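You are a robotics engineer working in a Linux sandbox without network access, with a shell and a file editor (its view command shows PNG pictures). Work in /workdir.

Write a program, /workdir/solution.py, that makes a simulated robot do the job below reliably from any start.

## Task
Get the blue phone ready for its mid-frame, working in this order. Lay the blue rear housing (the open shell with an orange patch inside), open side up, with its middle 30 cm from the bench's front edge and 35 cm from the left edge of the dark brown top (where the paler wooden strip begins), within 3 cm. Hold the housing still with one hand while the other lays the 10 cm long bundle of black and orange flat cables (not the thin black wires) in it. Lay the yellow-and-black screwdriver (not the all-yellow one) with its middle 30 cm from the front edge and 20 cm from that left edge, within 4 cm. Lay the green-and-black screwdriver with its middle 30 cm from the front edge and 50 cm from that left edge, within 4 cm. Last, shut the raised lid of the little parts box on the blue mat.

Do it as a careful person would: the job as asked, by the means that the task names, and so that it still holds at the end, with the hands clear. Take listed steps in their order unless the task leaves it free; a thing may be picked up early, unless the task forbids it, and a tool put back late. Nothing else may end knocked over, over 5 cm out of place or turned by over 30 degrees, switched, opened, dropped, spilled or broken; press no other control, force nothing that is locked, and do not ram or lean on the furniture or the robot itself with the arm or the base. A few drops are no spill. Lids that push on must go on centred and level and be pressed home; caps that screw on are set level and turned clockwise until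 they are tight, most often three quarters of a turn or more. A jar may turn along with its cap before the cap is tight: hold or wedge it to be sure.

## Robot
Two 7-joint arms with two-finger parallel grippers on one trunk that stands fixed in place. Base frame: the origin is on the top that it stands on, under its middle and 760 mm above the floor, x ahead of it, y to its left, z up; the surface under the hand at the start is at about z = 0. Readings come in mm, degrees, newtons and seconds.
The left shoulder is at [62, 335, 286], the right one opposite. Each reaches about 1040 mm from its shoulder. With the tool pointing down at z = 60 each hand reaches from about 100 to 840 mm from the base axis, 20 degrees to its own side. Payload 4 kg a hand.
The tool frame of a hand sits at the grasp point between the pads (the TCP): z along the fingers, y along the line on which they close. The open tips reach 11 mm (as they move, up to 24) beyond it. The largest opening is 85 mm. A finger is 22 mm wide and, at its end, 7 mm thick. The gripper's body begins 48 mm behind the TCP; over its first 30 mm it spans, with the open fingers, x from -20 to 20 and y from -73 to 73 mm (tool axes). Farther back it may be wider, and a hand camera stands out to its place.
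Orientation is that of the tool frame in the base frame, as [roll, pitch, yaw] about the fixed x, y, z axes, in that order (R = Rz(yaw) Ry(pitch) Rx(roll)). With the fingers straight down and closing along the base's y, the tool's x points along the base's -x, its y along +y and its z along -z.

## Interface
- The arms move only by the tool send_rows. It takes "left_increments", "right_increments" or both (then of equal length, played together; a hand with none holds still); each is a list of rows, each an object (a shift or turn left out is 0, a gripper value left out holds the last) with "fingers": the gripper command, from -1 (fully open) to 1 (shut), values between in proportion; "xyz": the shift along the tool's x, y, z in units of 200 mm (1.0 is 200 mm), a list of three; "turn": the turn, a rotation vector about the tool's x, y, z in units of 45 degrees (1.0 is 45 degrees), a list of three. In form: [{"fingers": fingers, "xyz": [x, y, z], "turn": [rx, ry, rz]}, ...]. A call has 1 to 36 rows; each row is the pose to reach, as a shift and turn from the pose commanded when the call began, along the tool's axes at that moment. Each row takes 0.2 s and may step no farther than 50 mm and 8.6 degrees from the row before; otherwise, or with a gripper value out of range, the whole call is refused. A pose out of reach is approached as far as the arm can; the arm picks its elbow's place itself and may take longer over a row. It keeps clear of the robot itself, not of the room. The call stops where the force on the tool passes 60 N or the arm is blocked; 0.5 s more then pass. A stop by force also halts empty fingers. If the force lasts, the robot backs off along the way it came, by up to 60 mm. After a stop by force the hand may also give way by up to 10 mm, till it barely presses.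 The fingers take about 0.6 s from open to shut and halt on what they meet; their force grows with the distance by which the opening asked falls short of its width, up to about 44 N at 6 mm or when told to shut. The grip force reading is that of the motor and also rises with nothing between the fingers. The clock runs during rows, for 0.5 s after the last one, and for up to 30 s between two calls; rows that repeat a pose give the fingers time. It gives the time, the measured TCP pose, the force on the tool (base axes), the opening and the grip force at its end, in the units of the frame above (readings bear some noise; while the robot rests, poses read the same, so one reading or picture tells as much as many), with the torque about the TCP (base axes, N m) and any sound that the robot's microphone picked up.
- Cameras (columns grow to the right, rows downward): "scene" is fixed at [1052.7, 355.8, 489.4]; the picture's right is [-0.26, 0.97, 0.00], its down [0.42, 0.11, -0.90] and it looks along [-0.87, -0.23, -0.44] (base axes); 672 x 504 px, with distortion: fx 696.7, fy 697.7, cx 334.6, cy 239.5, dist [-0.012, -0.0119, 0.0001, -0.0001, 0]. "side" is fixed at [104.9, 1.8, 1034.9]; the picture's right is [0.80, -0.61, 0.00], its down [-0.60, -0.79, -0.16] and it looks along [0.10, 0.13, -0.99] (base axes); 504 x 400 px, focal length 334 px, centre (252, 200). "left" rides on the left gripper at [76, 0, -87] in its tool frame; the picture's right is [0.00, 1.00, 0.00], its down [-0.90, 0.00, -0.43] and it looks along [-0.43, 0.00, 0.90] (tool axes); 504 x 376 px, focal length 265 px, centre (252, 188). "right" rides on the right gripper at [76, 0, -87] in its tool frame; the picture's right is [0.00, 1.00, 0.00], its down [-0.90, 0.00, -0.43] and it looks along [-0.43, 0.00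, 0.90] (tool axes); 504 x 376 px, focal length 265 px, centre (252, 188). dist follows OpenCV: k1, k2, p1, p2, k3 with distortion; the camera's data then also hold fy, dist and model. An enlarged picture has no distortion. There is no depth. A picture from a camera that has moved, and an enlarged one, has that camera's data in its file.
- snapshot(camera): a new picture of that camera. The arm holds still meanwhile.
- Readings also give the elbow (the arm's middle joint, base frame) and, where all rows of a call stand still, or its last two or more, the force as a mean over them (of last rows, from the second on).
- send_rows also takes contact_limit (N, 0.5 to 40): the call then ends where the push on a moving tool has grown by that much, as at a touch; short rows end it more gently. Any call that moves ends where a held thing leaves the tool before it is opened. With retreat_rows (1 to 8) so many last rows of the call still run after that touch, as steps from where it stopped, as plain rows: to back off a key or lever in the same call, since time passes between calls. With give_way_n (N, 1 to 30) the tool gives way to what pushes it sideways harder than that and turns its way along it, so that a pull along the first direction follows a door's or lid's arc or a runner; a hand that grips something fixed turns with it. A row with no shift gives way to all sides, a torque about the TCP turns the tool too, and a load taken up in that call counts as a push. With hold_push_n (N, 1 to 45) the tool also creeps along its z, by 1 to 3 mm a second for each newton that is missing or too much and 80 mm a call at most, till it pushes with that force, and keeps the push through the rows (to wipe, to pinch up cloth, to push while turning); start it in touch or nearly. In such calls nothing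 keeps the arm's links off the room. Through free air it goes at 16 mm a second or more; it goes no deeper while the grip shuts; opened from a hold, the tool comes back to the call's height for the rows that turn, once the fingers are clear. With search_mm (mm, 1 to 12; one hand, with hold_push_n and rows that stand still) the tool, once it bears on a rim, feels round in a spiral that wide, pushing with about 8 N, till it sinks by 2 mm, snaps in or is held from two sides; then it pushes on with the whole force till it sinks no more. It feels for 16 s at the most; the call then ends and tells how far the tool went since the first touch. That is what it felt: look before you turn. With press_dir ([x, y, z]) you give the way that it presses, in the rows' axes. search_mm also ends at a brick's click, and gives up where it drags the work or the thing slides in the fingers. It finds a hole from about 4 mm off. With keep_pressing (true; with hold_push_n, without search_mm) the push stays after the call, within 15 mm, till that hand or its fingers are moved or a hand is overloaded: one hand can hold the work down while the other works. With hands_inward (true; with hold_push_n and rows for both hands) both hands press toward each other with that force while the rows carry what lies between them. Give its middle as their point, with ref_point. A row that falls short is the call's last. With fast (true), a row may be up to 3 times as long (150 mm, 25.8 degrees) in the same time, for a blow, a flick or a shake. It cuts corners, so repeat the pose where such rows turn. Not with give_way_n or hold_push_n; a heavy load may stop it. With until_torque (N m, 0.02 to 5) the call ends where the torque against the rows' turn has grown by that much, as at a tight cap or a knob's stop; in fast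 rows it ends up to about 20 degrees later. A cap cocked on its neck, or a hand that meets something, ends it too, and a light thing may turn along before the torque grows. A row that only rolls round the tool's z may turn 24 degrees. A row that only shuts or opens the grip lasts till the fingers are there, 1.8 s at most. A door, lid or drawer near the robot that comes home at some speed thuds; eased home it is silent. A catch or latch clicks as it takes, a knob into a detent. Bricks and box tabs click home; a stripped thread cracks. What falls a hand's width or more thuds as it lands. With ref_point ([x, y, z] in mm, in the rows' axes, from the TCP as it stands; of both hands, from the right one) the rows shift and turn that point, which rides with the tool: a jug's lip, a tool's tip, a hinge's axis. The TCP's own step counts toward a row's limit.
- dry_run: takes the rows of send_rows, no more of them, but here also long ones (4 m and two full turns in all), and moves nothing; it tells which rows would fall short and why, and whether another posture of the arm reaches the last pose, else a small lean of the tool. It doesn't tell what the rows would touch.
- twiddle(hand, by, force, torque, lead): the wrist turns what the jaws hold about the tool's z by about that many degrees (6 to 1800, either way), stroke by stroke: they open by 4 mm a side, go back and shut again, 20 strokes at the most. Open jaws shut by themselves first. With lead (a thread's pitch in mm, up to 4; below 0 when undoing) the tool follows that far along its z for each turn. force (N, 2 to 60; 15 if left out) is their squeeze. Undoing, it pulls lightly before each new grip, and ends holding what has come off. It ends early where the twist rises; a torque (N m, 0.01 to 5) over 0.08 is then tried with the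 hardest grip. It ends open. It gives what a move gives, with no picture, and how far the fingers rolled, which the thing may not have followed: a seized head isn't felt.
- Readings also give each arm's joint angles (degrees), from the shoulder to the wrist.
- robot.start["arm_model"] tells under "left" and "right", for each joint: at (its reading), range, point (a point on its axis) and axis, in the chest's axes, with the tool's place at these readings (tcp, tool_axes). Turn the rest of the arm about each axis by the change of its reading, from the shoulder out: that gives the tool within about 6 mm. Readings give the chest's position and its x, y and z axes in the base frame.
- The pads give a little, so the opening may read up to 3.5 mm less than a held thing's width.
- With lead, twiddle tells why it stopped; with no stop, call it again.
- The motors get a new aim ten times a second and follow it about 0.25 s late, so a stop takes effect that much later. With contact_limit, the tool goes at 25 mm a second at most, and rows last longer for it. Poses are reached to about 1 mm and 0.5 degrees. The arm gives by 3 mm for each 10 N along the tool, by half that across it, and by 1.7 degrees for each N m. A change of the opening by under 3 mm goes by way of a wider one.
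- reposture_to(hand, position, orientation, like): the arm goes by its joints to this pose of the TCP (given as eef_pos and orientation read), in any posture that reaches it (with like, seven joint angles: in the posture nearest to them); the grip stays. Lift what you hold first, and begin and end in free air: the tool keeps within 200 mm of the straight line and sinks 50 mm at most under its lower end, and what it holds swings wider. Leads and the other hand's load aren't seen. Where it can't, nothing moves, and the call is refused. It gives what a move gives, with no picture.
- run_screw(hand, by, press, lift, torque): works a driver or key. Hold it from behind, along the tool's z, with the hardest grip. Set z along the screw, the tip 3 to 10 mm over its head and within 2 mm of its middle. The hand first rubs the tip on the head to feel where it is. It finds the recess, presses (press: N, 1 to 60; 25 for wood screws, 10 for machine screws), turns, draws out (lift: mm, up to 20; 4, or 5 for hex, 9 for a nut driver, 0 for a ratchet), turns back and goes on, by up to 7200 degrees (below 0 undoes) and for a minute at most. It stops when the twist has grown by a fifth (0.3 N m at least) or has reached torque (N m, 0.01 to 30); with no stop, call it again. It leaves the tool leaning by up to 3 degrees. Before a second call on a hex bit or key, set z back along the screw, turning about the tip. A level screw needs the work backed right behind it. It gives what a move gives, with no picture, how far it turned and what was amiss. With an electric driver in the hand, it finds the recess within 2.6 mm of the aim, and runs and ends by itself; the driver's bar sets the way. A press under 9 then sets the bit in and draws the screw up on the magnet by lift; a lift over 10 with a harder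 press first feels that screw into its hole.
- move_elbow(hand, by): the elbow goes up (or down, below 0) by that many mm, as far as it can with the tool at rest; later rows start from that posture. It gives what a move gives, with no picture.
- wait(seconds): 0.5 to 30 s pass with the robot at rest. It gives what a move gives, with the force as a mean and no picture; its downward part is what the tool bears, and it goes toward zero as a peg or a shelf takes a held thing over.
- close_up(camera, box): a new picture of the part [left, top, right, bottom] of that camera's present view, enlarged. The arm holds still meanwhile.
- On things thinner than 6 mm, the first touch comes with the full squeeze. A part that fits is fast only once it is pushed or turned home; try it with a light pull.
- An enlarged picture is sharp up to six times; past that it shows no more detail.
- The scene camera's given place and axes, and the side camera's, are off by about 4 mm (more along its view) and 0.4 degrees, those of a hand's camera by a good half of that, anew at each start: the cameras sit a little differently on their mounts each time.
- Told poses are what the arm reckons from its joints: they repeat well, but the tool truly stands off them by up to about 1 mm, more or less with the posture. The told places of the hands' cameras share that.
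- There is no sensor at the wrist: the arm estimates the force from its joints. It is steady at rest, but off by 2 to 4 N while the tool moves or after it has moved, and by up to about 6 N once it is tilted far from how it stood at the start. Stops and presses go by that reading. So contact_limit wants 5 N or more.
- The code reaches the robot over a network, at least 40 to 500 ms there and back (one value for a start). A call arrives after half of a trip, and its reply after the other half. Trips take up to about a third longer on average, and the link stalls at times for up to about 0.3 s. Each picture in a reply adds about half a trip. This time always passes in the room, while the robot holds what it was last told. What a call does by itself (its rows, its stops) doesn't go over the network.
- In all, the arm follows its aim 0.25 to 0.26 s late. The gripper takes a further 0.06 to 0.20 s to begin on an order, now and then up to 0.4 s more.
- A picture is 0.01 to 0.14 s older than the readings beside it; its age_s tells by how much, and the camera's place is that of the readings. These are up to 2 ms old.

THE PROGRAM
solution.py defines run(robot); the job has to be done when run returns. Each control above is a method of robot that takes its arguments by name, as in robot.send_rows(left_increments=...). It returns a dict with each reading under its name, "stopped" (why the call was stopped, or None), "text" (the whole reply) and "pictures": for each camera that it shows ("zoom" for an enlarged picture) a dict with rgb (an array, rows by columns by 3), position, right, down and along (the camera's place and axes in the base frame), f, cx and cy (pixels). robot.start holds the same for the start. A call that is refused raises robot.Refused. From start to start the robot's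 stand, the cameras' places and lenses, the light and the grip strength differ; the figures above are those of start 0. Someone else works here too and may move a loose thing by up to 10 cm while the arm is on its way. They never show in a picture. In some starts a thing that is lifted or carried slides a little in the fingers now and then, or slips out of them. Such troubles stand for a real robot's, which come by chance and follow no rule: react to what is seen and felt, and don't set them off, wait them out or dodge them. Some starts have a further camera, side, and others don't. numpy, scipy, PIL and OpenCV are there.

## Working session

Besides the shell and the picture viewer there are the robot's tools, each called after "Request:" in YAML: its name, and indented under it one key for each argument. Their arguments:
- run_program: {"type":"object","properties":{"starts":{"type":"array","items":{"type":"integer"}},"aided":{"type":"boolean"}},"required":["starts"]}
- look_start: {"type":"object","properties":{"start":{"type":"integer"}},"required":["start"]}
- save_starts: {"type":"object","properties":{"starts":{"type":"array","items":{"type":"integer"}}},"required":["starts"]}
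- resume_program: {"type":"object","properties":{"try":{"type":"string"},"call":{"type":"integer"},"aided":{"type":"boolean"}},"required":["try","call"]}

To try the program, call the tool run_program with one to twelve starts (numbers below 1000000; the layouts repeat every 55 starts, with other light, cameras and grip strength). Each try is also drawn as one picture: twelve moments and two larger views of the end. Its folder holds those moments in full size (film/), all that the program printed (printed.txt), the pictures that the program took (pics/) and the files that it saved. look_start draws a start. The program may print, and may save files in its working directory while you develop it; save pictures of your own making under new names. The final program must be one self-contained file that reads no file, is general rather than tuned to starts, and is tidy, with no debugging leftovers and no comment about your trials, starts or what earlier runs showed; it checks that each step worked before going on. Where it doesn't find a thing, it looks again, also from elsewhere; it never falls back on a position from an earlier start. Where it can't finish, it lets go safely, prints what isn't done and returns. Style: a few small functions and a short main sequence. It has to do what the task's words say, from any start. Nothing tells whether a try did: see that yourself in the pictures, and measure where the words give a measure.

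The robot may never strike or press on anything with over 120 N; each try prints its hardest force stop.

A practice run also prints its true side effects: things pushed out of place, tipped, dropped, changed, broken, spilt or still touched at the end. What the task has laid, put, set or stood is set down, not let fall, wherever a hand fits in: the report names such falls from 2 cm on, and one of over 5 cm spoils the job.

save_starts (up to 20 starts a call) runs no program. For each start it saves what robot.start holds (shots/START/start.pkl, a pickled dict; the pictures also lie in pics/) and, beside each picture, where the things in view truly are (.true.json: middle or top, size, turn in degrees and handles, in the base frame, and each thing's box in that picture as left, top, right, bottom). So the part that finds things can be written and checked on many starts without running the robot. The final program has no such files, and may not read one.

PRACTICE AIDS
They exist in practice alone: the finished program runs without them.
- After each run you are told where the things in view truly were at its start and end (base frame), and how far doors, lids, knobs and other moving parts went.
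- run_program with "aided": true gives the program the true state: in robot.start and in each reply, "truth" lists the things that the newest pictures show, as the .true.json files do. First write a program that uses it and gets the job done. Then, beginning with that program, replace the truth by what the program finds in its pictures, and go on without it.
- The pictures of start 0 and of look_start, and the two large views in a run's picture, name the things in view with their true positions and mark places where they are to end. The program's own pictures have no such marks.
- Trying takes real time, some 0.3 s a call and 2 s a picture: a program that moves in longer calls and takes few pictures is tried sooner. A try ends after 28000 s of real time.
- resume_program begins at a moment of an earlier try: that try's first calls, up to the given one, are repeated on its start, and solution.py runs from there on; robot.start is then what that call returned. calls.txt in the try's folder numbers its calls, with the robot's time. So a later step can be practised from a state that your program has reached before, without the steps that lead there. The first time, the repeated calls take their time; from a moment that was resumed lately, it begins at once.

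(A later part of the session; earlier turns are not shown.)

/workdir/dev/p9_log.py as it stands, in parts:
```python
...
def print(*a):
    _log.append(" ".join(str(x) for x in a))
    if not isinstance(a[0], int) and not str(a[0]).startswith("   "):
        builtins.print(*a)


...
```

Request:
run_program:
  starts: [16,33,19,20,21,22,23,24,25,26]
  aided: true

```text
start 16: the program ran to its end; ended at 309 s after 136 calls; force stops 0; side effects: none; picture: runs/014_start16/film.png
truly, at the start (base frame, mm): blue rear housing middle [376.0, 240.0, 10.0], turned 48.0 degrees; repair bench top [244.0, -233.0, 0.0], turned -90.0 degrees; flex cable bundle middle [568.0, 172.0, 12.0], turned 93.0 degrees; yellow precision screwdriver middle [421.0, 115.0, 10.0], turned -156.0 degrees; green precision screwdriver middle [425.0, 71.0, 10.0], turned -6.0 degrees; left mat lid middle [619.0, 35.0, 29.0], turned to 142.0 degrees (shut 0.0, open 142.0); alcohol spray bottle trigger middle [560.0, -264.0, 180.0], turned to -0.0 degrees (shut 0.0, open 20.0); flux syringe middle [479.0, 341.0, 12.0], turned -88.0 degrees; short blue charging board middle [474.0, 276.0, 4.0], turned 121.0 degrees; grey SIM reader board middle [488.0, 288.0, 5.0], turned -39.0 degrees; long blue charging board middle [499.0, 289.0, 5.0], turned 95.0 degrees; brown flex board middle [480.0, 312.0, 4.0], turned 60.0 degrees; long green charging board middle [512.0, 281.0, 7.0], turned 102.0 degrees; tiny green sensor board middle [490.0, 298.0, 3.0], turned 104.0 degrees; green antenna board middle [485.0, 263.0, 3.0], turned 6.0 degrees; right mat lid middle [569.0, -56.0, 12.0], turned to -0.0 degrees (shut 0.0, open 142.0)
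truly, at the end (base frame, mm): blue rear housing middle [192.0, 62.0, 4.0], turned -15.0 degrees; repair bench top [244.0, -233.0, 0.0], turned -90.0 degrees; flex cable bundle middle [187.0, 65.0, 8.0], turned -19.0 degrees; yellow precision screwdriver middle [197.0, 206.0, 8.0], turned 164.0 degrees; green precision screwdriver middle [193.0, -87.0, 8.0], turned 15.0 degrees; left mat lid middle [569.0, 35.0, 12.0], turned to -0.0 degrees (shut 0.0, open 142.0); dark rubber block middle [303.0, 602.0, 119.0], turned -89.0 degrees; black wallet middle [272.0, 555.0, 122.0], turned -86.0 degrees; long tweezers middle [324.0, 682.0, 116.0], turned -94.0 degrees; glue carton middle [306.0, 555.0, 67.0], turned -88.0 degrees; swab carton middle [309.0, 597.0, 67.0], turned -95.0 degrees; yellow basket middle [302.0, 607.0, 65.0], turned -92.0 degrees; amber tape roll middle [278.0, 556.0, 48.0], turned -90.0 degrees; opened black phone middle [418.0, 557.0, 26.0], turned 8.0 degrees; black back cover middle [422.0, 553.0, 20.0], turned 3.0 degrees; pink and blue toothbrush middle [415.0, 458.0, 13.0], turned 3.0 degrees
truly, parts that move: left mat lid turns from 0 (shut) to 142 (open) degrees: 142 at the start, -0.1 to 142 on the way, -0 at the end; alcohol spray bottle trigger turns from 0 (shut) to 20 (open) degrees: -0 at the start, -0 to -0 on the way, -0 at the end; right mat lid turns from 0 (shut) to 142 (open) degrees: -0 at the start, -0 to -0 on the way, -0 at the end; middle mat lid turns from 0 (shut) to 142 (open) degrees: -0 at the start, -0 to -0 on the way, -0 at the end
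The job is done.

start 33: the program ran to its end; ended at 285 s after 134 calls; force stops 0; side effects: none; picture: runs/014_start33/film.png
truly, at the start (base frame, mm): blue rear housing middle [376.0, 240.0, 10.0], turned 48.0 degrees; repair bench top [244.0, -233.0, 0.0], turned -90.0 degrees; flex cable bundle middle [568.0, 172.0, 12.0], turned 93.0 degrees; yellow precision screwdriver middle [421.0, 115.0, 10.0], turned -156.0 degrees; green precision screwdriver middle [425.0, 71.0, 10.0], turned -6.0 degrees; left mat lid middle [619.0, 35.0, 29.0], turned to 142.0 degrees (shut 0.0, open 142.0); alcohol spray bottle trigger middle [560.0, -264.0, 180.0], turned to -0.0 degrees (shut 0.0, open 20.0); beige rag middle [448.0, -76.0, 10.0], its own corners [[363.0, -41.0, 3.0], [399.0, -153.0, 2.0], [524.0, -105.0, 6.0], [502.0, -3.0, 8.0]], 73% lying open; dark grey phone middle [420.0, -16.0, 9.0], turned 13.0 degrees; green lens cloth middle [499.0, -36.0, 4.0], its own corners [[470.0, -3.0, 3.0], [478.0, -72.0, 4.0], [480.0, -77.0, 5.0], [469.0, -8.0, 4.0]], 56% lying open; pink SIM tray middle [532.0, -29.0, 3.0], turned -95.0 degrees; right mat lid middle [569.0, -56.0, 12.0], turned to -0.0 degrees (shut 0.0, open 142.0); middle mat lid middle [569.0, -11.0, 12.0], turned to -0.0 degrees (shut 0.0, open 142.0); long black SIM tray middle [482.0, 34.0, 3.0], turned -45.0 degrees; gold back cover middle [380.0, -195.0, 3.0], turned -4.0 degrees; black sensor piece middle [460.0, 48.0, 3.0], turned 36.0 degrees
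truly, at the end (base frame, mm): blue rear housing middle [188.0, 58.0, 4.0], turned -14.0 degrees; repair bench top [244.0, -233.0, 0.0], turned -90.0 degrees; flex cable bundle middle [186.0, 59.0, 8.0], turned -19.0 degrees; yellow precision screwdriver middle [190.0, 204.0, 8.0], turned 166.0 degrees; green precision screwdriver middle [189.0, -90.0, 8.0], turned 14.0 degrees; left mat lid middle [569.0, 35.0, 12.0], turned to -0.0 degrees (shut 0.0, open 142.0); black wallet middle [272.0, 555.0, 122.0], turned -86.0 degrees; glue carton middle [306.0, 555.0, 67.0], turned -88.0 degrees; yellow basket middle [302.0, 607.0, 65.0], turned -92.0 degrees; amber tape roll middle [278.0, 556.0, 48.0], turned -90.0 degrees; opened black phone middle [418.0, 557.0, 26.0], turned 8.0 degrees; black back cover middle [422.0, 553.0, 20.0], turned 3.0 degrees; pink and blue toothbrush middle [415.0, 458.0, 13.0], turned 3.0 degrees; black phone chassis middle [419.0, 659.0, 33.0], turned 7.0 degrees; gutted phone frame middle [423.0, 650.0, 27.0], turned 9.0 degrees; silver phone frame middle [423.0, 644.0, 21.0], turned 9.0 degrees
truly, parts that move: left mat lid turns from 0 (shut) to 142 (open) degrees: 142 at the start, -0.1 to 142 on the way, -0 at the end; alcohol spray bottle trigger turns from 0 (shut) to 20 (open) degrees: -0 at the start, -0 to -0 on the way, -0 at the end; right mat lid turns from 0 (shut) to 142 (open) degrees: -0 at the start, -0 to -0 on the way, -0 at the end; middle mat lid turns from 0 (shut) to 142 (open) degrees: -0 at the start, -0 to -0 on the way, -0 at the end
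The job is done.

start 19: the program ran to its end; ended at 293 s after 134 calls; force stops 0; side effects: none; picture: runs/014_start19/film.png
truly, at the start (base frame, mm): blue rear housing middle [376.0, 240.0, 10.0], turned 48.0 degrees; repair bench top [244.0, -233.0, 0.0], turned -90.0 degrees; flex cable bundle middle [568.0, 172.0, 12.0], turned 93.0 degrees; yellow precision screwdriver middle [421.0, 115.0, 10.0], turned -156.0 degrees; green precision screwdriver middle [425.0, 71.0, 10.0], turned -6.0 degrees; left mat lid middle [619.0, 35.0, 29.0], turned to 142.0 degrees (shut 0.0, open 142.0); small shield can middle [539.0, 446.0, 28.0], turned -48.0 degrees; small shield can middle [549.0, 423.0, 28.0], turned -78.0 degrees; rusty vibration motor middle [546.0, 434.0, 30.0], turned -163.0 degrees; earpiece speaker middle [567.0, 418.0, 33.0], turned -19.0 degrees; small shield can middle [551.0, 449.0, 28.0], turned -24.0 degrees; teal main board middle [412.0, 390.0, 12.0], turned 0.0 degrees; earpiece speaker middle [565.0, 420.0, 29.0], turned -29.0 degrees; brown wick carton middle [485.0, 387.0, 7.0], turned 14.0 degrees; magnifying glass middle [421.0, 428.0, 6.0], turned 177.0 degrees; black backing sheet middle [454.0, 412.0, 1.0], turned 6.0 degrees
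truly, at the end (base frame, mm): blue rear housing middle [190.0, 63.0, 4.0], turned -15.0 degrees; repair bench top [244.0, -233.0, 0.0], turned -90.0 degrees; flex cable bundle middle [183.0, 65.0, 8.0], turned -17.0 degrees; yellow precision screwdriver middle [200.0, 204.0, 8.0], turned 166.0 degrees; green precision screwdriver middle [192.0, -89.0, 8.0], turned 14.0 degrees; left mat lid middle [569.0, 35.0, 12.0], turned to -0.0 degrees (shut 0.0, open 142.0); black wallet middle [272.0, 555.0, 122.0], turned -86.0 degrees; glue carton middle [306.0, 555.0, 67.0], turned -88.0 degrees; yellow basket middle [302.0, 607.0, 65.0], turned -92.0 degrees; opened black phone middle [418.0, 557.0, 26.0], turned 8.0 degrees; black back cover middle [422.0, 553.0, 20.0], turned 3.0 degrees; pink and blue toothbrush middle [415.0, 458.0, 13.0], turned 3.0 degrees; alcohol spray bottle trigger middle [560.0, -264.0, 180.0], turned to -0.0 degrees (shut 0.0, open 20.0); gold back cover middle [380.0, -195.0, 3.0], turned -4.0 degrees; hot plate power button middle [393.0, -302.0, 31.0], slid to -0.0 (shut 0.0, open 2.0); magnifying glass middle [421.0, 428.0, 6.0], turned 177.0 degrees
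truly, parts that move: left mat lid turns from 0 (shut) to 142 (open) degrees: 142 at the start, -0.1 to 142 on the way, -0 at the end; alcohol spray bottle trigger turns from 0 (shut) to 20 (open) degrees: -0 at the start, -0 to -0 on the way, -0 at the end; middle mat lid turns from 0 (shut) to 142 (open) degrees: -0 at the start, -0 to -0 on the way, -0 at the end; hot plate power button slides from 0 (shut) to 2 (open) mm: -0 at the start, -0 to -0 on the way, -0 at the end
The job is done.

start 20: the program ran to its end; ended at 408 s after 185 calls; force stops 0; side effects: none; picture: runs/014_start20/film.png
truly, at the start (base frame, mm): blue rear housing middle [376.0, 240.0, 10.0], turned 48.0 degrees; repair bench top [244.0, -233.0, 0.0], turned -90.0 degrees; flex cable bundle middle [568.0, 172.0, 12.0], turned 93.0 degrees; yellow precision screwdriver middle [421.0, 115.0, 10.0], turned -156.0 degrees; green precision screwdriver middle [425.0, 71.0, 10.0], turned -6.0 degrees; left mat lid middle [619.0, 35.0, 29.0], turned to 142.0 degrees (shut 0.0, open 142.0); alcohol spray bottle trigger middle [560.0, -264.0, 180.0], turned to -0.0 degrees (shut 0.0, open 20.0); beige rag middle [448.0, -76.0, 10.0], its own corners [[363.0, -41.0, 3.0], [399.0, -153.0, 2.0], [524.0, -105.0, 6.0], [502.0, -3.0, 8.0]], 73% lying open; earpiece speaker middle [567.0, 418.0, 33.0], turned -19.0 degrees; small shield can middle [549.0, 423.0, 28.0], turned -78.0 degrees; rusty vibration motor middle [546.0, 434.0, 30.0], turned -163.0 degrees; small shield can middle [539.0, 446.0, 28.0], turned -48.0 degrees; earpiece speaker middle [565.0, 420.0, 29.0], turned -29.0 degrees; small shield can middle [551.0, 449.0, 28.0], turned -24.0 degrees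; dark grey phone middle [420.0, -16.0, 9.0], turned 13.0 degrees; green lens cloth middle [499.0, -36.0, 4.0], its own corners [[470.0, -3.0, 3.0], [478.0, -72.0, 4.0], [480.0, -77.0, 5.0], [469.0, -8.0, 4.0]], 56% lying open
truly, at the end (base frame, mm): blue rear housing middle [192.0, 62.0, 4.0], turned -14.0 degrees; repair bench top [244.0, -233.0, 0.0], turned -90.0 degrees; flex cable bundle middle [188.0, 62.0, 9.0], turned 162.0 degrees; yellow precision screwdriver middle [199.0, 205.0, 8.0], turned 165.0 degrees; green precision screwdriver middle [193.0, -92.0, 8.0], turned 15.0 degrees; left mat lid middle [569.0, 35.0, 12.0], turned to -0.0 degrees (shut 0.0, open 142.0); dark rubber block middle [303.0, 602.0, 119.0], turned -89.0 degrees; black wallet middle [272.0, 555.0, 122.0], turned -86.0 degrees; long tweezers middle [324.0, 682.0, 116.0], turned -94.0 degrees; glue carton middle [306.0, 555.0, 67.0], turned -88.0 degrees; swab carton middle [309.0, 597.0, 67.0], turned -95.0 degrees; yellow basket middle [302.0, 607.0, 65.0], turned -92.0 degrees; amber tape roll middle [278.0, 556.0, 48.0], turned -90.0 degrees; opened black phone middle [418.0, 557.0, 26.0], turned 8.0 degrees; black back cover middle [422.0, 553.0, 20.0], turned 3.0 degrees; pink and blue toothbrush middle [415.0, 458.0, 13.0], turned 3.0 degrees
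truly, parts that move: left mat lid turns from 0 (shut) to 142 (open) degrees: 142 at the start, -0.1 to 142 on the way, -0 at the end; alcohol spray bottle trigger turns from 0 (shut) to 20 (open) degrees: -0 at the start, -0 to -0 on the way, -0 at the end; middle mat lid turns from 0 (shut) to 142 (open) degrees: -0 at the start, -0 to -0 on the way, -0 at the end
Trouble: stopped in row 6 (left hand): the held thing left the tool; the commanded pose is now the measured one
The job is done.

start 21: the program ran to its end; ended at 285 s after 134 calls; force stops 0; side effects: none; picture: runs/014_start21/film.png
truly, at the start (base frame, mm): blue rear housing middle [376.0, 240.0, 10.0], turned 48.0 degrees; repair bench top [244.0, -232.0, 0.0], turned -90.0 degrees; flex cable bundle middle [568.0, 172.0, 12.0], turned 93.0 degrees; yellow precision screwdriver middle [421.0, 115.0, 10.0], turned -156.0 degrees; green precision screwdriver middle [425.0, 71.0, 10.0], turned -6.0 degrees; left mat lid middle [619.0, 35.0, 29.0], turned to 142.0 degrees (shut 0.0, open 142.0); small shield can middle [551.0, 449.0, 28.0], turned -24.0 degrees; rusty vibration motor middle [546.0, 434.0, 30.0], turned -163.0 degrees; small shield can middle [539.0, 446.0, 28.0], turned -48.0 degrees; earpiece speaker middle [566.0, 418.0, 33.0], turned -19.0 degrees; earpiece speaker middle [565.0, 420.0, 29.0], turned -29.0 degrees; small shield can middle [549.0, 423.0, 28.0], turned -78.0 degrees; white phone frame middle [576.0, 567.0, 21.0], turned 15.0 degrees; round speaker magnet middle [552.0, 435.0, 14.0], turned -88.0 degrees; beige rag middle [449.0, -76.0, 10.0], its own corners [[363.0, -41.0, 3.0], [399.0, -153.0, 2.0], [524.0, -105.0, 6.0], [502.0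, -3.0, 8.0]], 73% lying open; dark grey phone middle [420.0, -16.0, 9.0], turned 13.0 degrees
truly, at the end (base frame, mm): blue rear housing middle [189.0, 62.0, 4.0], turned -15.0 degrees; repair bench top [244.0, -232.0, 0.0], turned -90.0 degrees; flex cable bundle middle [182.0, 65.0, 8.0], turned -17.0 degrees; yellow precision screwdriver middle [195.0, 206.0, 8.0], turned 166.0 degrees; green precision screwdriver middle [191.0, -89.0, 8.0], turned 16.0 degrees; left mat lid middle [569.0, 35.0, 12.0], turned to -0.0 degrees (shut 0.0, open 142.0); dark rubber block middle [303.0, 602.0, 119.0], turned -89.0 degrees; black wallet middle [272.0, 555.0, 122.0], turned -86.0 degrees; long tweezers middle [324.0, 682.0, 116.0], turned -94.0 degrees; glue carton middle [306.0, 555.0, 67.0], turned -88.0 degrees; swab carton middle [309.0, 597.0, 67.0], turned -94.0 degrees; yellow basket middle [302.0, 607.0, 65.0], turned -92.0 degrees; opened black phone middle [418.0, 557.0, 26.0], turned 9.0 degrees; black back cover middle [422.0, 553.0, 20.0], turned 3.0 degrees; pink and blue toothbrush middle [415.0, 458.0, 13.0], turned 3.0 degrees; black phone chassis middle [419.0, 659.0, 33.0], turned 7.0 degrees
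truly, parts that move: left mat lid turns from 0 (shut) to 142 (open) degrees: 142 at the start, -0.1 to 142 on the way, -0 at the end; middle mat lid turns from 0 (shut) to 142 (open) degrees: -0 at the start, -0 to -0 on the way, -0 at the end; right mat lid turns from 0 (shut) to 142 (open) degrees: -0 at the start, -0 to -0 on the way, -0 at the end; alcohol spray bottle trigger turns from 0 (shut) to 20 (open) degrees: -0 at the start, -0 to -0 on the way, -0 at the end
The job is done.

start 22: the program ran to its end; ended at 318 s after 135 calls; force stops 0; side effects: none; picture: runs/014_start22/film.png
truly, at the start (base frame, mm): blue rear housing middle [376.0, 240.0, 10.0], turned 48.0 degrees; repair bench top [244.0, -233.0, 0.0], turned -90.0 degrees; flex cable bundle middle [568.0, 172.0, 12.0], turned 93.0 degrees; yellow precision screwdriver middle [421.0, 115.0, 10.0], turned -156.0 degrees; green precision screwdriver middle [425.0, 71.0, 10.0], turned -6.0 degrees; left mat lid middle [619.0, 35.0, 29.0], turned to 142.0 degrees (shut 0.0, open 142.0); alcohol spray bottle trigger middle [560.0, -264.0, 180.0], turned to -0.0 degrees (shut 0.0, open 20.0); beige rag middle [448.0, -76.0, 10.0], its own corners [[363.0, -41.0, 3.0], [399.0, -153.0, 2.0], [524.0, -105.0, 6.0], [502.0, -3.0, 8.0]], 73% lying open; dark grey phone middle [420.0, -16.0, 9.0], turned 13.0 degrees; green lens cloth middle [499.0, -36.0, 4.0], its own corners [[470.0, -3.0, 3.0], [478.0, -72.0, 4.0], [480.0, -77.0, 5.0], [469.0, -8.0, 4.0]], 56% lying open; gold back cover middle [380.0, -195.0, 3.0], turned -4.0 degrees; right mat lid middle [569.0, -56.0, 12.0], turned to -0.0 degrees (shut 0.0, open 142.0); pink SIM tray middle [532.0, -29.0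, 3.0], turned -95.0 degrees; red camera cover middle [521.0, -200.0, 1.0], turned -90.0 degrees; alcohol spray bottle middle [560.0, -295.0, 112.0], turned -90.0 degrees; middle mat lid middle [569.0, -11.0, 12.0], turned to -0.0 degrees (shut 0.0, open 142.0)
truly, at the end (base frame, mm): blue rear housing middle [196.0, 61.0, 4.0], turned -15.0 degrees; repair bench top [244.0, -233.0, 0.0], turned -90.0 degrees; flex cable bundle middle [184.0, 66.0, 8.0], turned -18.0 degrees; yellow precision screwdriver middle [201.0, 208.0, 8.0], turned 165.0 degrees; green precision screwdriver middle [195.0, -88.0, 8.0], turned 15.0 degrees; left mat lid middle [569.0, 35.0, 12.0], turned to -0.0 degrees (shut 0.0, open 142.0); dark rubber block middle [303.0, 602.0, 119.0], turned -89.0 degrees; black wallet middle [272.0, 555.0, 122.0], turned -86.0 degrees; long tweezers middle [324.0, 682.0, 116.0], turned -94.0 degrees; yellow basket middle [302.0, 607.0, 65.0], turned -92.0 degrees; pink and blue toothbrush middle [415.0, 458.0, 13.0], turned 3.0 degrees; alcohol spray bottle trigger middle [560.0, -264.0, 180.0], turned to -0.0 degrees (shut 0.0, open 20.0); gold back cover middle [380.0, -195.0, 3.0], turned -4.0 degrees; hot plate power button middle [393.0, -302.0, 31.0], slid to -0.0 (shut 0.0, open 2.0); magnifying glass middle [421.0, 428.0, 6.0], turned 177.0 degrees; red opened phone middle [235.0, -280.0, 4.0], turned -90.0 degrees
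truly, parts that move: left mat lid turns from 0 (shut) to 142 (open) degrees: 142 at the start, -0.1 to 142 on the way, -0 at the end; alcohol spray bottle trigger turns from 0 (shut) to 20 (open) degrees: -0 at the start, -0 to -0 on the way, -0 at the end; right mat lid turns from 0 (shut) to 142 (open) degrees: -0 at the start, -0 to -0 on the way, -0 at the end; middle mat lid turns from 0 (shut) to 142 (open) degrees: -0 at the start, -0 to -0 on the way, -0 at the end; hot plate power button slides from 0 (shut) to 2 (open) mm: -0 at the start, -0 to -0 on the way, -0 at the end
The job is done.

start 23: the program ran to its end; ended at 376 s after 175 calls; force stops 0; side effects: none; picture: runs/014_start23/film.png
truly, at the start (base frame, mm): blue rear housing middle [376.0, 240.0, 10.0], turned 48.0 degrees; repair bench top [244.0, -233.0, 0.0], turned -90.0 degrees; flex cable bundle middle [568.0, 172.0, 12.0], turned 93.0 degrees; yellow precision screwdriver middle [421.0, 115.0, 10.0], turned -156.0 degrees; green precision screwdriver middle [425.0, 71.0, 10.0], turned -6.0 degrees; left mat lid middle [619.0, 35.0, 29.0], turned to 142.0 degrees (shut 0.0, open 142.0); alcohol spray bottle trigger middle [560.0, -264.0, 180.0], turned to -0.0 degrees (shut 0.0, open 20.0); beige rag middle [448.0, -76.0, 10.0], its own corners [[363.0, -41.0, 3.0], [399.0, -153.0, 2.0], [524.0, -105.0, 6.0], [502.0, -3.0, 8.0]], 73% lying open; earpiece speaker middle [567.0, 418.0, 33.0], turned -19.0 degrees; small shield can middle [549.0, 423.0, 28.0], turned -78.0 degrees; earpiece speaker middle [565.0, 420.0, 29.0], turned -29.0 degrees; rusty vibration motor middle [546.0, 434.0, 30.0], turned -163.0 degrees; dark grey phone middle [420.0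, -16.0, 9.0], turned 13.0 degrees; green lens cloth middle [499.0, -36.0, 4.0], its own corners [[470.0, -3.0, 3.0], [478.0, -72.0, 4.0], [480.0, -77.0, 5.0], [469.0, -8.0, 4.0]], 56% lying open; small shield can middle [539.0, 446.0, 28.0], turned -48.0 degrees; small shield can middle [551.0, 449.0, 28.0], turned -24.0 degrees
truly, at the end (base frame, mm): blue rear housing middle [185.0, 60.0, 4.0], turned -15.0 degrees; repair bench top [244.0, -233.0, 0.0], turned -90.0 degrees; flex cable bundle middle [190.0, 59.0, 9.0], turned 161.0 degrees; yellow precision screwdriver middle [193.0, 205.0, 8.0], turned 165.0 degrees; green precision screwdriver middle [195.0, -90.0, 8.0], turned 15.0 degrees; left mat lid middle [569.0, 35.0, 13.0], turned to 2.3 degrees (shut 0.0, open 142.0); black wallet middle [272.0, 555.0, 122.0], turned -86.0 degrees; long tweezers middle [324.0, 682.0, 116.0], turned -94.0 degrees; glue carton middle [306.0, 555.0, 67.0], turned -88.0 degrees; yellow basket middle [302.0, 607.0, 65.0], turned -92.0 degrees; opened black phone middle [418.0, 557.0, 26.0], turned 8.0 degrees; black back cover middle [422.0, 553.0, 20.0], turned 3.0 degrees; pink and blue toothbrush middle [415.0, 458.0, 13.0], turned 3.0 degrees; black phone chassis middle [419.0, 659.0, 33.0], turned 7.0 degrees; gutted phone frame middle [423.0, 650.0, 27.0], turned 9.0 degrees; alcohol spray bottle trigger middle [560.0, -264.0, 180.0], turned to -0.0 degrees (shut 0.0, open 20.0)
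truly, parts that move: left mat lid turns from 0 (shut) to 142 (open) degrees: 142 at the start, 1.8 to 142 on the way, 2.3 at the end; alcohol spray bottle trigger turns from 0 (shut) to 20 (open) degrees: -0 at the start, -0 to -0 on the way, -0 at the end; right mat lid turns from 0 (shut) to 142 (open) degrees: -0 at the start, -0 to -0 on the way, -0 at the end; middle mat lid turns from 0 (shut) to 142 (open) degrees: -0 at the start, -0 to -0 on the way, -0 at the end
Trouble: stopped in row 1 (left hand): the held thing left the tool; the commanded pose is now the measured one
The job is done.

start 24: the program ran to its end; ended at 318 s after 135 calls; force stops 0; side effects: none; picture: runs/014_start24/film.png
truly, at the start (base frame, mm): blue rear housing middle [376.0, 240.0, 10.0], turned 48.0 degrees; repair bench top [244.0, -233.0, 0.0], turned -90.0 degrees; flex cable bundle middle [568.0, 172.0, 12.0], turned 93.0 degrees; yellow precision screwdriver middle [421.0, 115.0, 10.0], turned -156.0 degrees; green precision screwdriver middle [425.0, 71.0, 10.0], turned -6.0 degrees; left mat lid middle [619.0, 35.0, 29.0], turned to 142.0 degrees (shut 0.0, open 142.0); dark grey phone middle [420.0, -16.0, 9.0], turned 13.0 degrees; beige rag middle [448.0, -76.0, 10.0], its own corners [[363.0, -41.0, 3.0], [399.0, -153.0, 2.0], [524.0, -105.0, 6.0], [502.0, -3.0, 8.0]], 73% lying open; green lens cloth middle [499.0, -36.0, 4.0], its own corners [[470.0, -3.0, 3.0], [478.0, -72.0, 4.0], [480.0, -77.0, 5.0], [469.0, -8.0, 4.0]], 56% lying open; long black SIM tray middle [482.0, 34.0, 3.0], turned -45.0 degrees; pink SIM tray middle [532.0, -29.0, 3.0], turned -95.0 degrees; black sensor piece middle [460.0, 48.0, 3.0], turned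 36.0 degrees; small steel clip middle [469.0, 57.0, 4.0], turned 133.0 degrees; thin grey flex strip middle [420.0, 50.0, 3.0], turned -16.0 degrees; middle mat lid middle [569.0, -11.0, 12.0], turned to -0.0 degrees (shut 0.0, open 142.0); right mat lid middle [569.0, -56.0, 12.0], turned to -0.0 degrees (shut 0.0, open 142.0)
truly, at the end (base frame, mm): blue rear housing middle [192.0, 64.0, 4.0], turned -15.0 degrees; repair bench top [244.0, -233.0, 0.0], turned -90.0 degrees; flex cable bundle middle [183.0, 66.0, 8.0], turned -19.0 degrees; yellow precision screwdriver middle [196.0, 207.0, 8.0], turned 165.0 degrees; green precision screwdriver middle [192.0, -87.0, 8.0], turned 15.0 degrees; left mat lid middle [569.0, 35.0, 12.0], turned to -0.0 degrees (shut 0.0, open 142.0); black wallet middle [272.0, 555.0, 122.0], turned -86.0 degrees; yellow basket middle [302.0, 607.0, 65.0], turned -92.0 degrees; opened black phone middle [418.0, 557.0, 26.0], turned 8.0 degrees; black back cover middle [422.0, 553.0, 20.0], turned 3.0 degrees; pink and blue toothbrush middle [415.0, 458.0, 13.0], turned 3.0 degrees; black phone chassis middle [419.0, 659.0, 33.0], turned 7.0 degrees; alcohol spray bottle trigger middle [560.0, -264.0, 180.0], turned to -0.0 degrees (shut 0.0, open 20.0); gutted phone frame middle [423.0, 650.0, 27.0], turned 9.0 degrees; silver phone frame middle [423.0, 644.0, 21.0], turned 9.0 degrees; gold back cover middle [380.0, -195.0, 3.0], turned -4.0 degrees
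truly, parts that move: left mat lid turns from 0 (shut) to 142 (open) degrees: 142 at the start, -0.1 to 142 on the way, -0 at the end; middle mat lid turns from 0 (shut) to 142 (open) degrees: -0 at the start, -0 to -0 on the way, -0 at the end; right mat lid turns from 0 (shut) to 142 (open) degrees: -0 at the start, -0 to -0 on the way, -0 at the end; alcohol spray bottle trigger turns from 0 (shut) to 20 (open) degrees: -0 at the start, -0 to -0 on the way, -0 at the end
The job is done.

start 25: the program ran to its end; ended at 310 s after 135 calls; force stops 0; side effects: none; picture: runs/014_start25/film.png
truly, at the start (base frame, mm): blue rear housing middle [376.0, 240.0, 10.0], turned 48.0 degrees; repair bench top [244.0, -232.0, 0.0], turned -90.0 degrees; flex cable bundle middle [568.0, 172.0, 12.0], turned 93.0 degrees; yellow precision screwdriver middle [421.0, 115.0, 10.0], turned -156.0 degrees; green precision screwdriver middle [425.0, 71.0, 10.0], turned -6.0 degrees; left mat lid middle [619.0, 35.0, 29.0], turned to 142.0 degrees (shut 0.0, open 142.0); beige rag middle [449.0, -76.0, 10.0], its own corners [[363.0, -41.0, 3.0], [399.0, -153.0, 2.0], [524.0, -105.0, 6.0], [502.0, -3.0, 8.0]], 73% lying open; dark grey phone middle [420.0, -16.0, 9.0], turned 13.0 degrees; green lens cloth middle [499.0, -36.0, 4.0], its own corners [[470.0, -3.0, 3.0], [478.0, -72.0, 4.0], [480.0, -77.0, 5.0], [469.0, -8.0, 4.0]], 56% lying open; pink SIM tray middle [532.0, -29.0, 3.0], turned -95.0 degrees; long black SIM tray middle [482.0, 34.0, 3.0], turned -45.0 degrees; right mat lid middle [569.0, -56.0, 12.0], turned to -0.0 degrees (shut 0.0, open 142.0); black sensor piece middle [460.0, 48.0, 3.0], turned 36.0 degrees; middle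 mat lid middle [569.0, -11.0, 12.0], turned to -0.0 degrees (shut 0.0, open 142.0); small steel clip middle [469.0, 58.0, 4.0], turned 133.0 degrees; thin grey flex strip middle [420.0, 50.0, 3.0], turned -16.0 degrees
truly, at the end (base frame, mm): blue rear housing middle [194.0, 60.0, 4.0], turned -15.0 degrees; repair bench top [244.0, -232.0, 0.0], turned -90.0 degrees; flex cable bundle middle [186.0, 64.0, 8.0], turned -17.0 degrees; yellow precision screwdriver middle [200.0, 206.0, 8.0], turned 165.0 degrees; green precision screwdriver middle [193.0, -89.0, 8.0], turned 16.0 degrees; left mat lid middle [569.0, 35.0, 12.0], turned to -0.0 degrees (shut 0.0, open 142.0); black wallet middle [272.0, 555.0, 122.0], turned -86.0 degrees; glue carton middle [306.0, 555.0, 67.0], turned -88.0 degrees; yellow basket middle [302.0, 607.0, 65.0], turned -92.0 degrees; opened black phone middle [418.0, 557.0, 26.0], turned 9.0 degrees; black back cover middle [422.0, 553.0, 20.0], turned 3.0 degrees; pink and blue toothbrush middle [415.0, 458.0, 13.0], turned 3.0 degrees; gutted phone frame middle [422.0, 650.0, 27.0], turned 9.0 degrees; alcohol spray bottle trigger middle [560.0, -264.0, 180.0], turned to -0.0 degrees (shut 0.0, open 20.0); silver phone frame middle [423.0, 644.0, 21.0], turned 9.0 degrees; gold back cover middle [380.0, -195.0, 3.0], turned -4.0 degrees
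truly, parts that move: left mat lid turns from 0 (shut) to 142 (open) degrees: 142 at the start, -0.1 to 142 on the way, -0 at the end; right mat lid turns from 0 (shut) to 142 (open) degrees: -0 at the start, -0 to -0 on the way, -0 at the end; middle mat lid turns from 0 (shut) to 142 (open) degrees: -0 at the start, -0 to -0 on the way, -0 at the end; alcohol spray bottle trigger turns from 0 (shut) to 20 (open) degrees: -0 at the start, -0 to -0 on the way, -0 at the end
The job is done.

start 26: the program ran to its end; ended at 276 s after 134 calls; force stops 0; side effects: none; picture: runs/014_start26/film.png
truly, at the start (base frame, mm): blue rear housing middle [376.0, 240.0, 10.0], turned 48.0 degrees; repair bench top [244.0, -233.0, 0.0], turned -90.0 degrees; flex cable bundle middle [568.0, 172.0, 12.0], turned 93.0 degrees; yellow precision screwdriver middle [421.0, 115.0, 10.0], turned -156.0 degrees; green precision screwdriver middle [425.0, 71.0, 10.0], turned -6.0 degrees; left mat lid middle [619.0, 35.0, 29.0], turned to 142.0 degrees (shut 0.0, open 142.0); alcohol spray bottle trigger middle [560.0, -264.0, 180.0], turned to -0.0 degrees (shut 0.0, open 20.0); small shield can middle [539.0, 446.0, 28.0], turned -48.0 degrees; small shield can middle [549.0, 423.0, 28.0], turned -78.0 degrees; rusty vibration motor middle [546.0, 434.0, 30.0], turned -163.0 degrees; small shield can middle [551.0, 449.0, 28.0], turned -24.0 degrees; teal main board middle [412.0, 390.0, 12.0], turned 0.0 degrees; earpiece speaker middle [567.0, 418.0, 33.0], turned -19.0 degrees; magnifying glass middle [421.0, 428.0, 6.0], turned 177.0 degrees; earpiece speaker middle [565.0, 420.0, 29.0], turned -29.0 degrees; brown wick carton middle [485.0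, 387.0, 7.0], turned 14.0 degrees
truly, at the end (base frame, mm): blue rear housing middle [191.0, 64.0, 4.0], turned -14.0 degrees; repair bench top [244.0, -233.0, 0.0], turned -90.0 degrees; flex cable bundle middle [187.0, 66.0, 8.0], turned -16.0 degrees; yellow precision screwdriver middle [198.0, 207.0, 8.0], turned 166.0 degrees; green precision screwdriver middle [192.0, -88.0, 8.0], turned 15.0 degrees; left mat lid middle [569.0, 35.0, 12.0], turned to -0.0 degrees (shut 0.0, open 142.0); dark rubber block middle [303.0, 602.0, 119.0], turned -89.0 degrees; black wallet middle [272.0, 555.0, 122.0], turned -86.0 degrees; long tweezers middle [324.0, 682.0, 116.0], turned -94.0 degrees; glue carton middle [306.0, 555.0, 67.0], turned -88.0 degrees; swab carton middle [309.0, 597.0, 67.0], turned -95.0 degrees; yellow basket middle [302.0, 607.0, 65.0], turned -92.0 degrees; opened black phone middle [418.0, 557.0, 26.0], turned 8.0 degrees; black back cover middle [422.0, 553.0, 20.0], turned 3.0 degrees; pink and blue toothbrush middle [415.0, 458.0, 13.0], turned 3.0 degrees; black phone chassis middle [419.0, 659.0, 33.0], turned 7.0 degrees
truly, parts that move: left mat lid turns from 0 (shut) to 142 (open) degrees: 142 at the start, -0.1 to 142 on the way, -0 at the end; alcohol spray bottle trigger turns from 0 (shut) to 20 (open) degrees: -0 at the start, -0 to -0 on the way, -0 at the end; middle mat lid turns from 0 (shut) to 142 (open) degrees: -0 at the start, -0 to -0 on the way, -0 at the end
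The job is done.
```

```bash
cd /workdir; for s in 23 24; do echo == $s; grep -v snapshot runs/014_start$s/log.txt | sed -e 's/ q \[[^]]*\]//' | cut -c1-250 | tail -26 | head -14; done; for s in 20 23; do echo == $s; grep -v snapshot runs/014_start$s/log.txt | sed -e 's/ q \[[^]]*\]//' | cut -c1-200 | grep -B7 -A22 ^Trouble; done
```

```text
== 23
154 331s L [520.5, 189.9, 229.8] [180, 0, 0] F [0, 0, 1] w 85.3
      match raised  0.95  [594.  38.  -0.] err -3.3 3.1 -0.5
156 334s L [593.5, 38.1, 140.0] [180, 0, 0] F [0, 0, -1] w 85.3
      match raised  0.98  [597.  34.   0.] err -0.1 -1.2 0.5
158 337s L [593.4, 38.3, 140.2] [-180, 0, 0] F [2, 0, 1] w 0.0
159 338s L [670.1, 34.3, 109.2] [180, 0, 0] F [1, 1, 1] w 0.0
160 341s L [670.0, 34.2, 58.4] [180, 0, 0] F [1, 1, 1] w 0.0
161 348s L [569.0, 34.3, 57.3] [180, 0, 0] F [0, 1, 0] w 0.0
162 350s L [563.7, 33.1, 46.0] [180, 0, 0] F [0, 0, 0] w 0.0
163 352s L [563.2, 33.1, 37.4] [180, 0, 0] F [0, 1, 2] w 0.0 touch
164 354s L [563.8, 32.7, 37.6] [180, 0, 0] F [-1, 1, 1] w 0.0 touch
165 356s L [564.1, 32.7, 36.5] [180, 0, 0] F [-6, 4, 16] w 0.0
166 358s L [563.5, 32.9, 101.1] [180, 0, 0] F [0, 1, 1] w 0.0
167 359s L [594.4, 38.0, 139.9] [-180, 0, 0] F [0, 0, -1] w 0.0
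== 24
114 267s L [520.0, 190.5, 228.8] [-180, 0, 0] F [-2, 2, 4] w 84.8
      match raised  0.95  [598.  39.  -1.] err 1.0 4.2 -1.0
116 271s L [597.5, 38.3, 140.5] [-180, 0, 0] F [-1, 3, 2] w 84.8
      match raised  0.98  [599.  36.   0.] err 2.2 1.3 0.5
118 274s L [597.5, 38.7, 140.5] [180, 0, 0] F [0, 2, 2] w 0.0
119 276s L [671.9, 36.8, 109.1] [180, 0, 0] F [1, 2, 3] w 0.0
120 279s L [673.1, 37.0, 59.7] [180, 0, 0] F [1, 1, 4] w 0.0
121 286s L [570.2, 36.3, 57.5] [180, 0, 0] F [1, 1, 4] w 0.0
122 288s L [566.9, 36.1, 45.8] [180, 0, 0] F [0, 1, 3] w 0.0
123 290s L [566.6, 35.8, 36.6] [180, 0, 0] F [0, 2, 4] w 0.0 heard: thud touch
124 292s L [566.4, 35.9, 36.6] [180, 0, 0] F [0, 2, 4] w 0.0 touch
125 295s L [566.6, 35.7, 36.3] [180, 0, 0] F [-5, 5, 17] w 0.0
126 297s L [568.0, 35.9, 103.1] [180, 0, 0] F [0, 1, 3] w 0.0
127 298s L [597.1, 39.8, 138.7] [180, 0, 0] F [-1, 2, 0] w 0.0
== 20
      match housing 0.92  [192.  62. -14.] err -1.7 1.2 0.5
54 117s R [242.0, 48.2, 14.9] [180, -55, 165] F [0, 2, 2] w 85.2 touch
55 118s R [242.2, 48.1, 18.0] [180, -55, 166] F [0, 1, 0] w 85.2
56 120s R [242.2, 48.1, 18.0] [180, -55, 166] F [0, 1, 0] w 74.8
57 123s L [209.9, 160.9, 67.8] [176, -3, -175] F [-1, 0, -2] w 26.8
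58 124s R [242.2, 48.1, 18.0] [180, -55, 166] F [0, 1, 0] w 74.8
59 127s L [185.0, 70.4, 67.2] [180, 0, 165] F [-1, 0, -3] w 0.0 stopped in row 6 (left hand): the held thing left the tool; the commanded pose is now the measured one
Trouble: stopped in row 6 (left hand): the held thing left the tool; the commanded pose is now the measured one
60 128s R [242.2, 48.1, 18.0] [180, -55, 166] F [0, 1, 0] w 74.8
61 130s L [185.0, 70.4, 67.2] [180, 0, 165] F [-1, 0, -2] w 44.8
62 132s L [185.3, 70.0, 110.4] [180, 0, 165] F [-1, -2, -3] w 44.8
63 138s L [312.1, 370.1, 234.2] [-180, 0, -48] F [-1, -3, -3] w 44.8
64 142s L [380.5, 529.9, 298.8] [180, 0, 30] F [-1, -1, -2] w 44.8
65 145s L [379.6, 530.1, 299.7] [-180, 0, 30] F [-2, -2, -4] w 44.8
66 147s R [242.2, 48.1, 18.0] [180, -55, 166] F [-1, 1, 0] w 74.8
67 149s R [242.3, 48.0, 18.0] [180, -55, 166] F [0, 1, 1] w 74.8 touch
68 150s R [242.3, 48.0, 18.0] [180, -55, 166] F [-1, 1, 0] w 85.2
69 152s R [242.6, 48.0, 110.3] [180, -55, 166] F [1, 1, -1] w 85.2
70 159s R [286.9, -120.0, 256.1] [-168, 3, 61] F [0, 0, 0] w 85.2
71 161s R [300.1, -169.6, 300.6] [-180, 0, 30] F [-3, 1, -1] w 85.2
72 164s R [207.6, 60.8, 198.3] [180, 0, 0] F [-1, 0, 1] w 85.2
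      truth flex cable bundle [101.0, 164.0, 4.0] -33.0 0
      match housing 0.87  [196.  62. 345.] err 3.8 2.0 0.0
74 168s R [300.3, -171.0, 300.4] [-180, 0, 30] F [-3, 0, 0] w 85.2
75 172s L [206.0, 70.1, 169.2] [180, -1, 0] F [-2, 0, -4] w 44.8
76 174s L [206.2, 70.3, 169.3] [180, -1, 0] F [-2, -1, -2] w 85.2
      match cable b 0.71 LOW [105. 162. 330.] err 4.1 0.4 3.0
78 176s L [255.3, 71.0, 169.4] [-180, 0, 0] F [-2, -2, -3] w 85.2
      match cable b 0.78  [106. 163. 331.] err 5.2 1.9 4.0
80 180s L [110.1, 169.2, 110.5] [180, 24, -29] F [-1, 0, -2] w 85.2
== 23
      match housing 0.93  [191.  58. 345.] err 4.4 -0.9 0.0
55 112s R [241.7, 44.6, 15.2] [-180, -55, 165] F [1, 3, 2] w 85.3 touch
56 113s R [240.9, 44.5, 18.4] [-180, -55, 165] F [1, 4, 0] w 85.3
57 115s R [241.3, 44.7, 18.7] [-180, -55, 165] F [2, 3, 1] w 74.9
58 118s L [208.8, 156.6, 70.0] [176, -3, -175] F [1, 0, 0] w 0.0
59 119s R [241.3, 44.7, 18.7] [-180, -55, 165] F [1, 3, 1] w 74.9
60 120s L [209.3, 156.3, 69.9] [176, -3, -175] F [-2, 0, 1] w 0.0 stopped in row 1 (left hand): the held thing left the tool; the commanded pose is now the measured one
Trouble: stopped in row 1 (left hand): the held thing left the tool; the commanded pose is now the measured one
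61 121s R [241.3, 44.8, 18.7] [-180, -55, 165] F [1, 4, 1] w 74.9
62 123s L [209.3, 156.5, 69.8] [176, -3, -175] F [-1, 0, 1] w 43.9
63 124s L [208.7, 157.2, 110.2] [176, -2, -175] F [0, 1, 0] w 43.9
64 131s L [330.8, 423.4, 245.8] [-180, 1, -28] F [0, 0, 2] w 43.9
65 134s L [380.5, 529.4, 300.7] [-180, 0, 30] F [0, -1, 1] w 43.9
66 137s L [379.9, 530.2, 300.5] [-180, 0, 30] F [-1, 0, -1] w 43.9
67 138s R [241.3, 44.7, 18.7] [-180, -55, 165] F [2, 3, 0] w 74.9
68 140s R [241.4, 44.9, 18.3] [-180, -55, 165] F [2, 2, 1] w 74.9 touch
69 142s R [241.4, 45.0, 18.3] [-180, -55, 165] F [2, 3, 0] w 85.3
70 143s R [240.4, 44.9, 110.0] [-180, -55, 165] F [1, 4, 0] w 85.3
71 150s R [287.1, -120.8, 256.8] [-168, 3, 61] F [-1, 0, 0] w 85.3
72 152s R [300.2, -169.5, 299.4] [-180, 0, 30] F [0, 0, 0] w 85.3
73 155s R [200.2, 58.5, 198.3] [179, 0, 0] F [0, 0, 0] w 85.3
      truth flex cable bundle [215.0, 153.0, 4.0] -1.0 0
      match housing 0.89  [188.  58. 345.] err 2.7 -1.4 0.0
75 159s R [298.3, -171.8, 299.6] [-180, 0, 30] F [0, 1, -1] w 85.3
76 163s L [229.0, 155.8, 170.3] [-180, 0, 0] F [0, 0, 0] w 43.9
77 164s L [229.1, 156.1, 170.2] [-180, 0, 0] F [-1, 0, 0] w 85.0
      match cable b 0.79  [216. 153.   2.] err 0.6 0.1 3.5
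79 166s L [215.0, 160.7, 109.6] [180, 8, 3] F [0, 0, 2] w 85.0
      match cable b 0.75  [216. 153.   2.] err 1.0 0.4 3.5
81 168s L [223.7, 160.5, 59.6] [-180, 8, 3] F [0, 0, 0] w 85.0
```

```bash
cd /workdir; grep -n "" runs/014_start23/calls.txt | sed -n '160,168p' | cut -c1-160; cat > solution.py <<'E'
def run(robot):
    def lid(r):
        return [t['now'] for t in robot.snapshot(camera='left')['truth'] if t['name']=='left mat lid']
    for f in (16,20,24,28,32):
        r=robot.send_rows(left_increments=[{"fingers":1}]*10,hold_push_n=f)
        print(f,r['left_eef_pos'],r['left_force'],'thud' in r['text'],lid(r))
E
```

```text
160:160 341.0 s send_rows
161:161 348.0 s send_rows
162:162 349.5 s send_rows
163:163 352.1 s send_rows
164:164 353.6 s send_rows
165:165 356.3 s send_rows
166:166 357.7 s send_rows
167:167 359.1 s send_rows
168:168 361.1 s send_rows
```

Request:
resume_program:
  try: "014_start23"
  call: 164
  aided: true

```text
start 23: the program ran to its end; ended at 368 s after 10 calls; force stops 0; side effects: mat lid1 is still touched; picture: runs/015_start23/film.png
truly, at the start (base frame, mm): blue rear housing middle [376.0, 240.0, 10.0], turned 48.0 degrees; repair bench top [244.0, -233.0, 0.0], turned -90.0 degrees; flex cable bundle middle [568.0, 172.0, 12.0], turned 93.0 degrees; yellow precision screwdriver middle [421.0, 115.0, 10.0], turned -156.0 degrees; green precision screwdriver middle [425.0, 71.0, 10.0], turned -6.0 degrees; left mat lid middle [619.0, 35.0, 29.0], turned to 142.0 degrees (shut 0.0, open 142.0); alcohol spray bottle trigger middle [560.0, -264.0, 180.0], turned to -0.0 degrees (shut 0.0, open 20.0); beige rag middle [448.0, -76.0, 10.0], its own corners [[363.0, -41.0, 3.0], [399.0, -153.0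, 2.0], [524.0, -105.0, 6.0], [502.0, -3.0, 8.0]], 73% lying open; earpiece speaker middle [567.0, 418.0, 33.0], turned -19.0 degrees; small shield can middle [549.0, 423.0, 28.0], turned -78.0 degrees; earpiece speaker middle [565.0, 420.0, 29.0], turned -29.0 degrees; rusty vibration motor middle [546.0, 434.0, 30.0], turned -163.0 degrees; dark grey phone middle [420.0, -16.0, 9.0], turned 13.0 degrees; green lens cloth middle [499.0, -36.0, 4.0], its own corners [[470.0, -3.0, 3.0], [478.0, -72.0, 4.0], [480.0, -77.0, 5.0], [469.0, -8.0, 4.0]], 56% lying open; small shield can middle [539.0, 446.0, 28.0], turned -48.0 degrees; small shield can middle [551.0, 449.0, 28.0], turned -24.0 degrees
truly, at the end (base frame, mm): blue rear housing middle [185.0, 60.0, 4.0], turned -15.0 degrees; repair bench top [244.0, -233.0, 0.0], turned -90.0 degrees; flex cable bundle middle [190.0, 59.0, 9.0], turned 161.0 degrees; yellow precision screwdriver middle [193.0, 205.0, 8.0], turned 165.0 degrees; green precision screwdriver middle [195.0, -90.0, 8.0], turned 15.0 degrees; left mat lid middle [570.0, 34.0, 12.0], turned to -0.1 degrees (shut 0.0, open 142.0); large ringer speaker middle [564.0, 33.0, 8.0], turned -35.0 degrees; middle mat lid middle [569.0, -11.0, 12.0], turned to -0.0 degrees (shut 0.0, open 142.0); metal bracket strip middle [590.0, 72.0, 9.0], turned 122.0 degrees; grey loudspeaker module middle [573.0, 86.0, 7.0], turned 31.0 degrees; white side key middle [575.0, 93.0, 9.0], turned 134.0 degrees; brown camera cover middle [525.0, 81.0, 3.0], turned 79.0 degrees; pink SIM tray middle [533.0, -29.0, 3.0], turned -95.0 degrees; antenna lead bundle middle [535.0, 99.0, 7.0], turned 91.0 degrees; charging port middle [556.0, 108.0, 9.0], turned -92.0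 degrees; green sealing ring middle [565.0, 108.0, 3.0], turned 85.0 degrees
truly, parts that move: left mat lid turns from 0 (shut) to 142 (open) degrees: 142 at the start, -0.1 to 142 on the way, -0.1 at the end; alcohol spray bottle trigger turns from 0 (shut) to 20 (open) degrees: -0 at the start, -0 to -0 on the way, -0 at the end; right mat lid turns from 0 (shut) to 142 (open) degrees: -0 at the start, -0 to -0 on the way, -0 at the end; middle mat lid turns from 0 (shut) to 142 (open) degrees: -0 at the start, -0 to -0 on the way, -0 at the end
16 [564.0, 32.5, 36.4] [-6.2, 3.7, 16.0] False [1.8]
20 [564.6, 32.2, 35.2] [-5.9, 4.5, 19.9] True [-0.1]
24 [564.7, 32.1, 35.1] [-7.3, 4.8, 22.7] False [-0.1]
28 [564.9, 32.0, 35.1] [-9.4, 5.7, 27.2] False [-0.1]
32 [565.0, 31.9, 35.0] [-10.8, 6.9, 31.7] False [-0.1]
```

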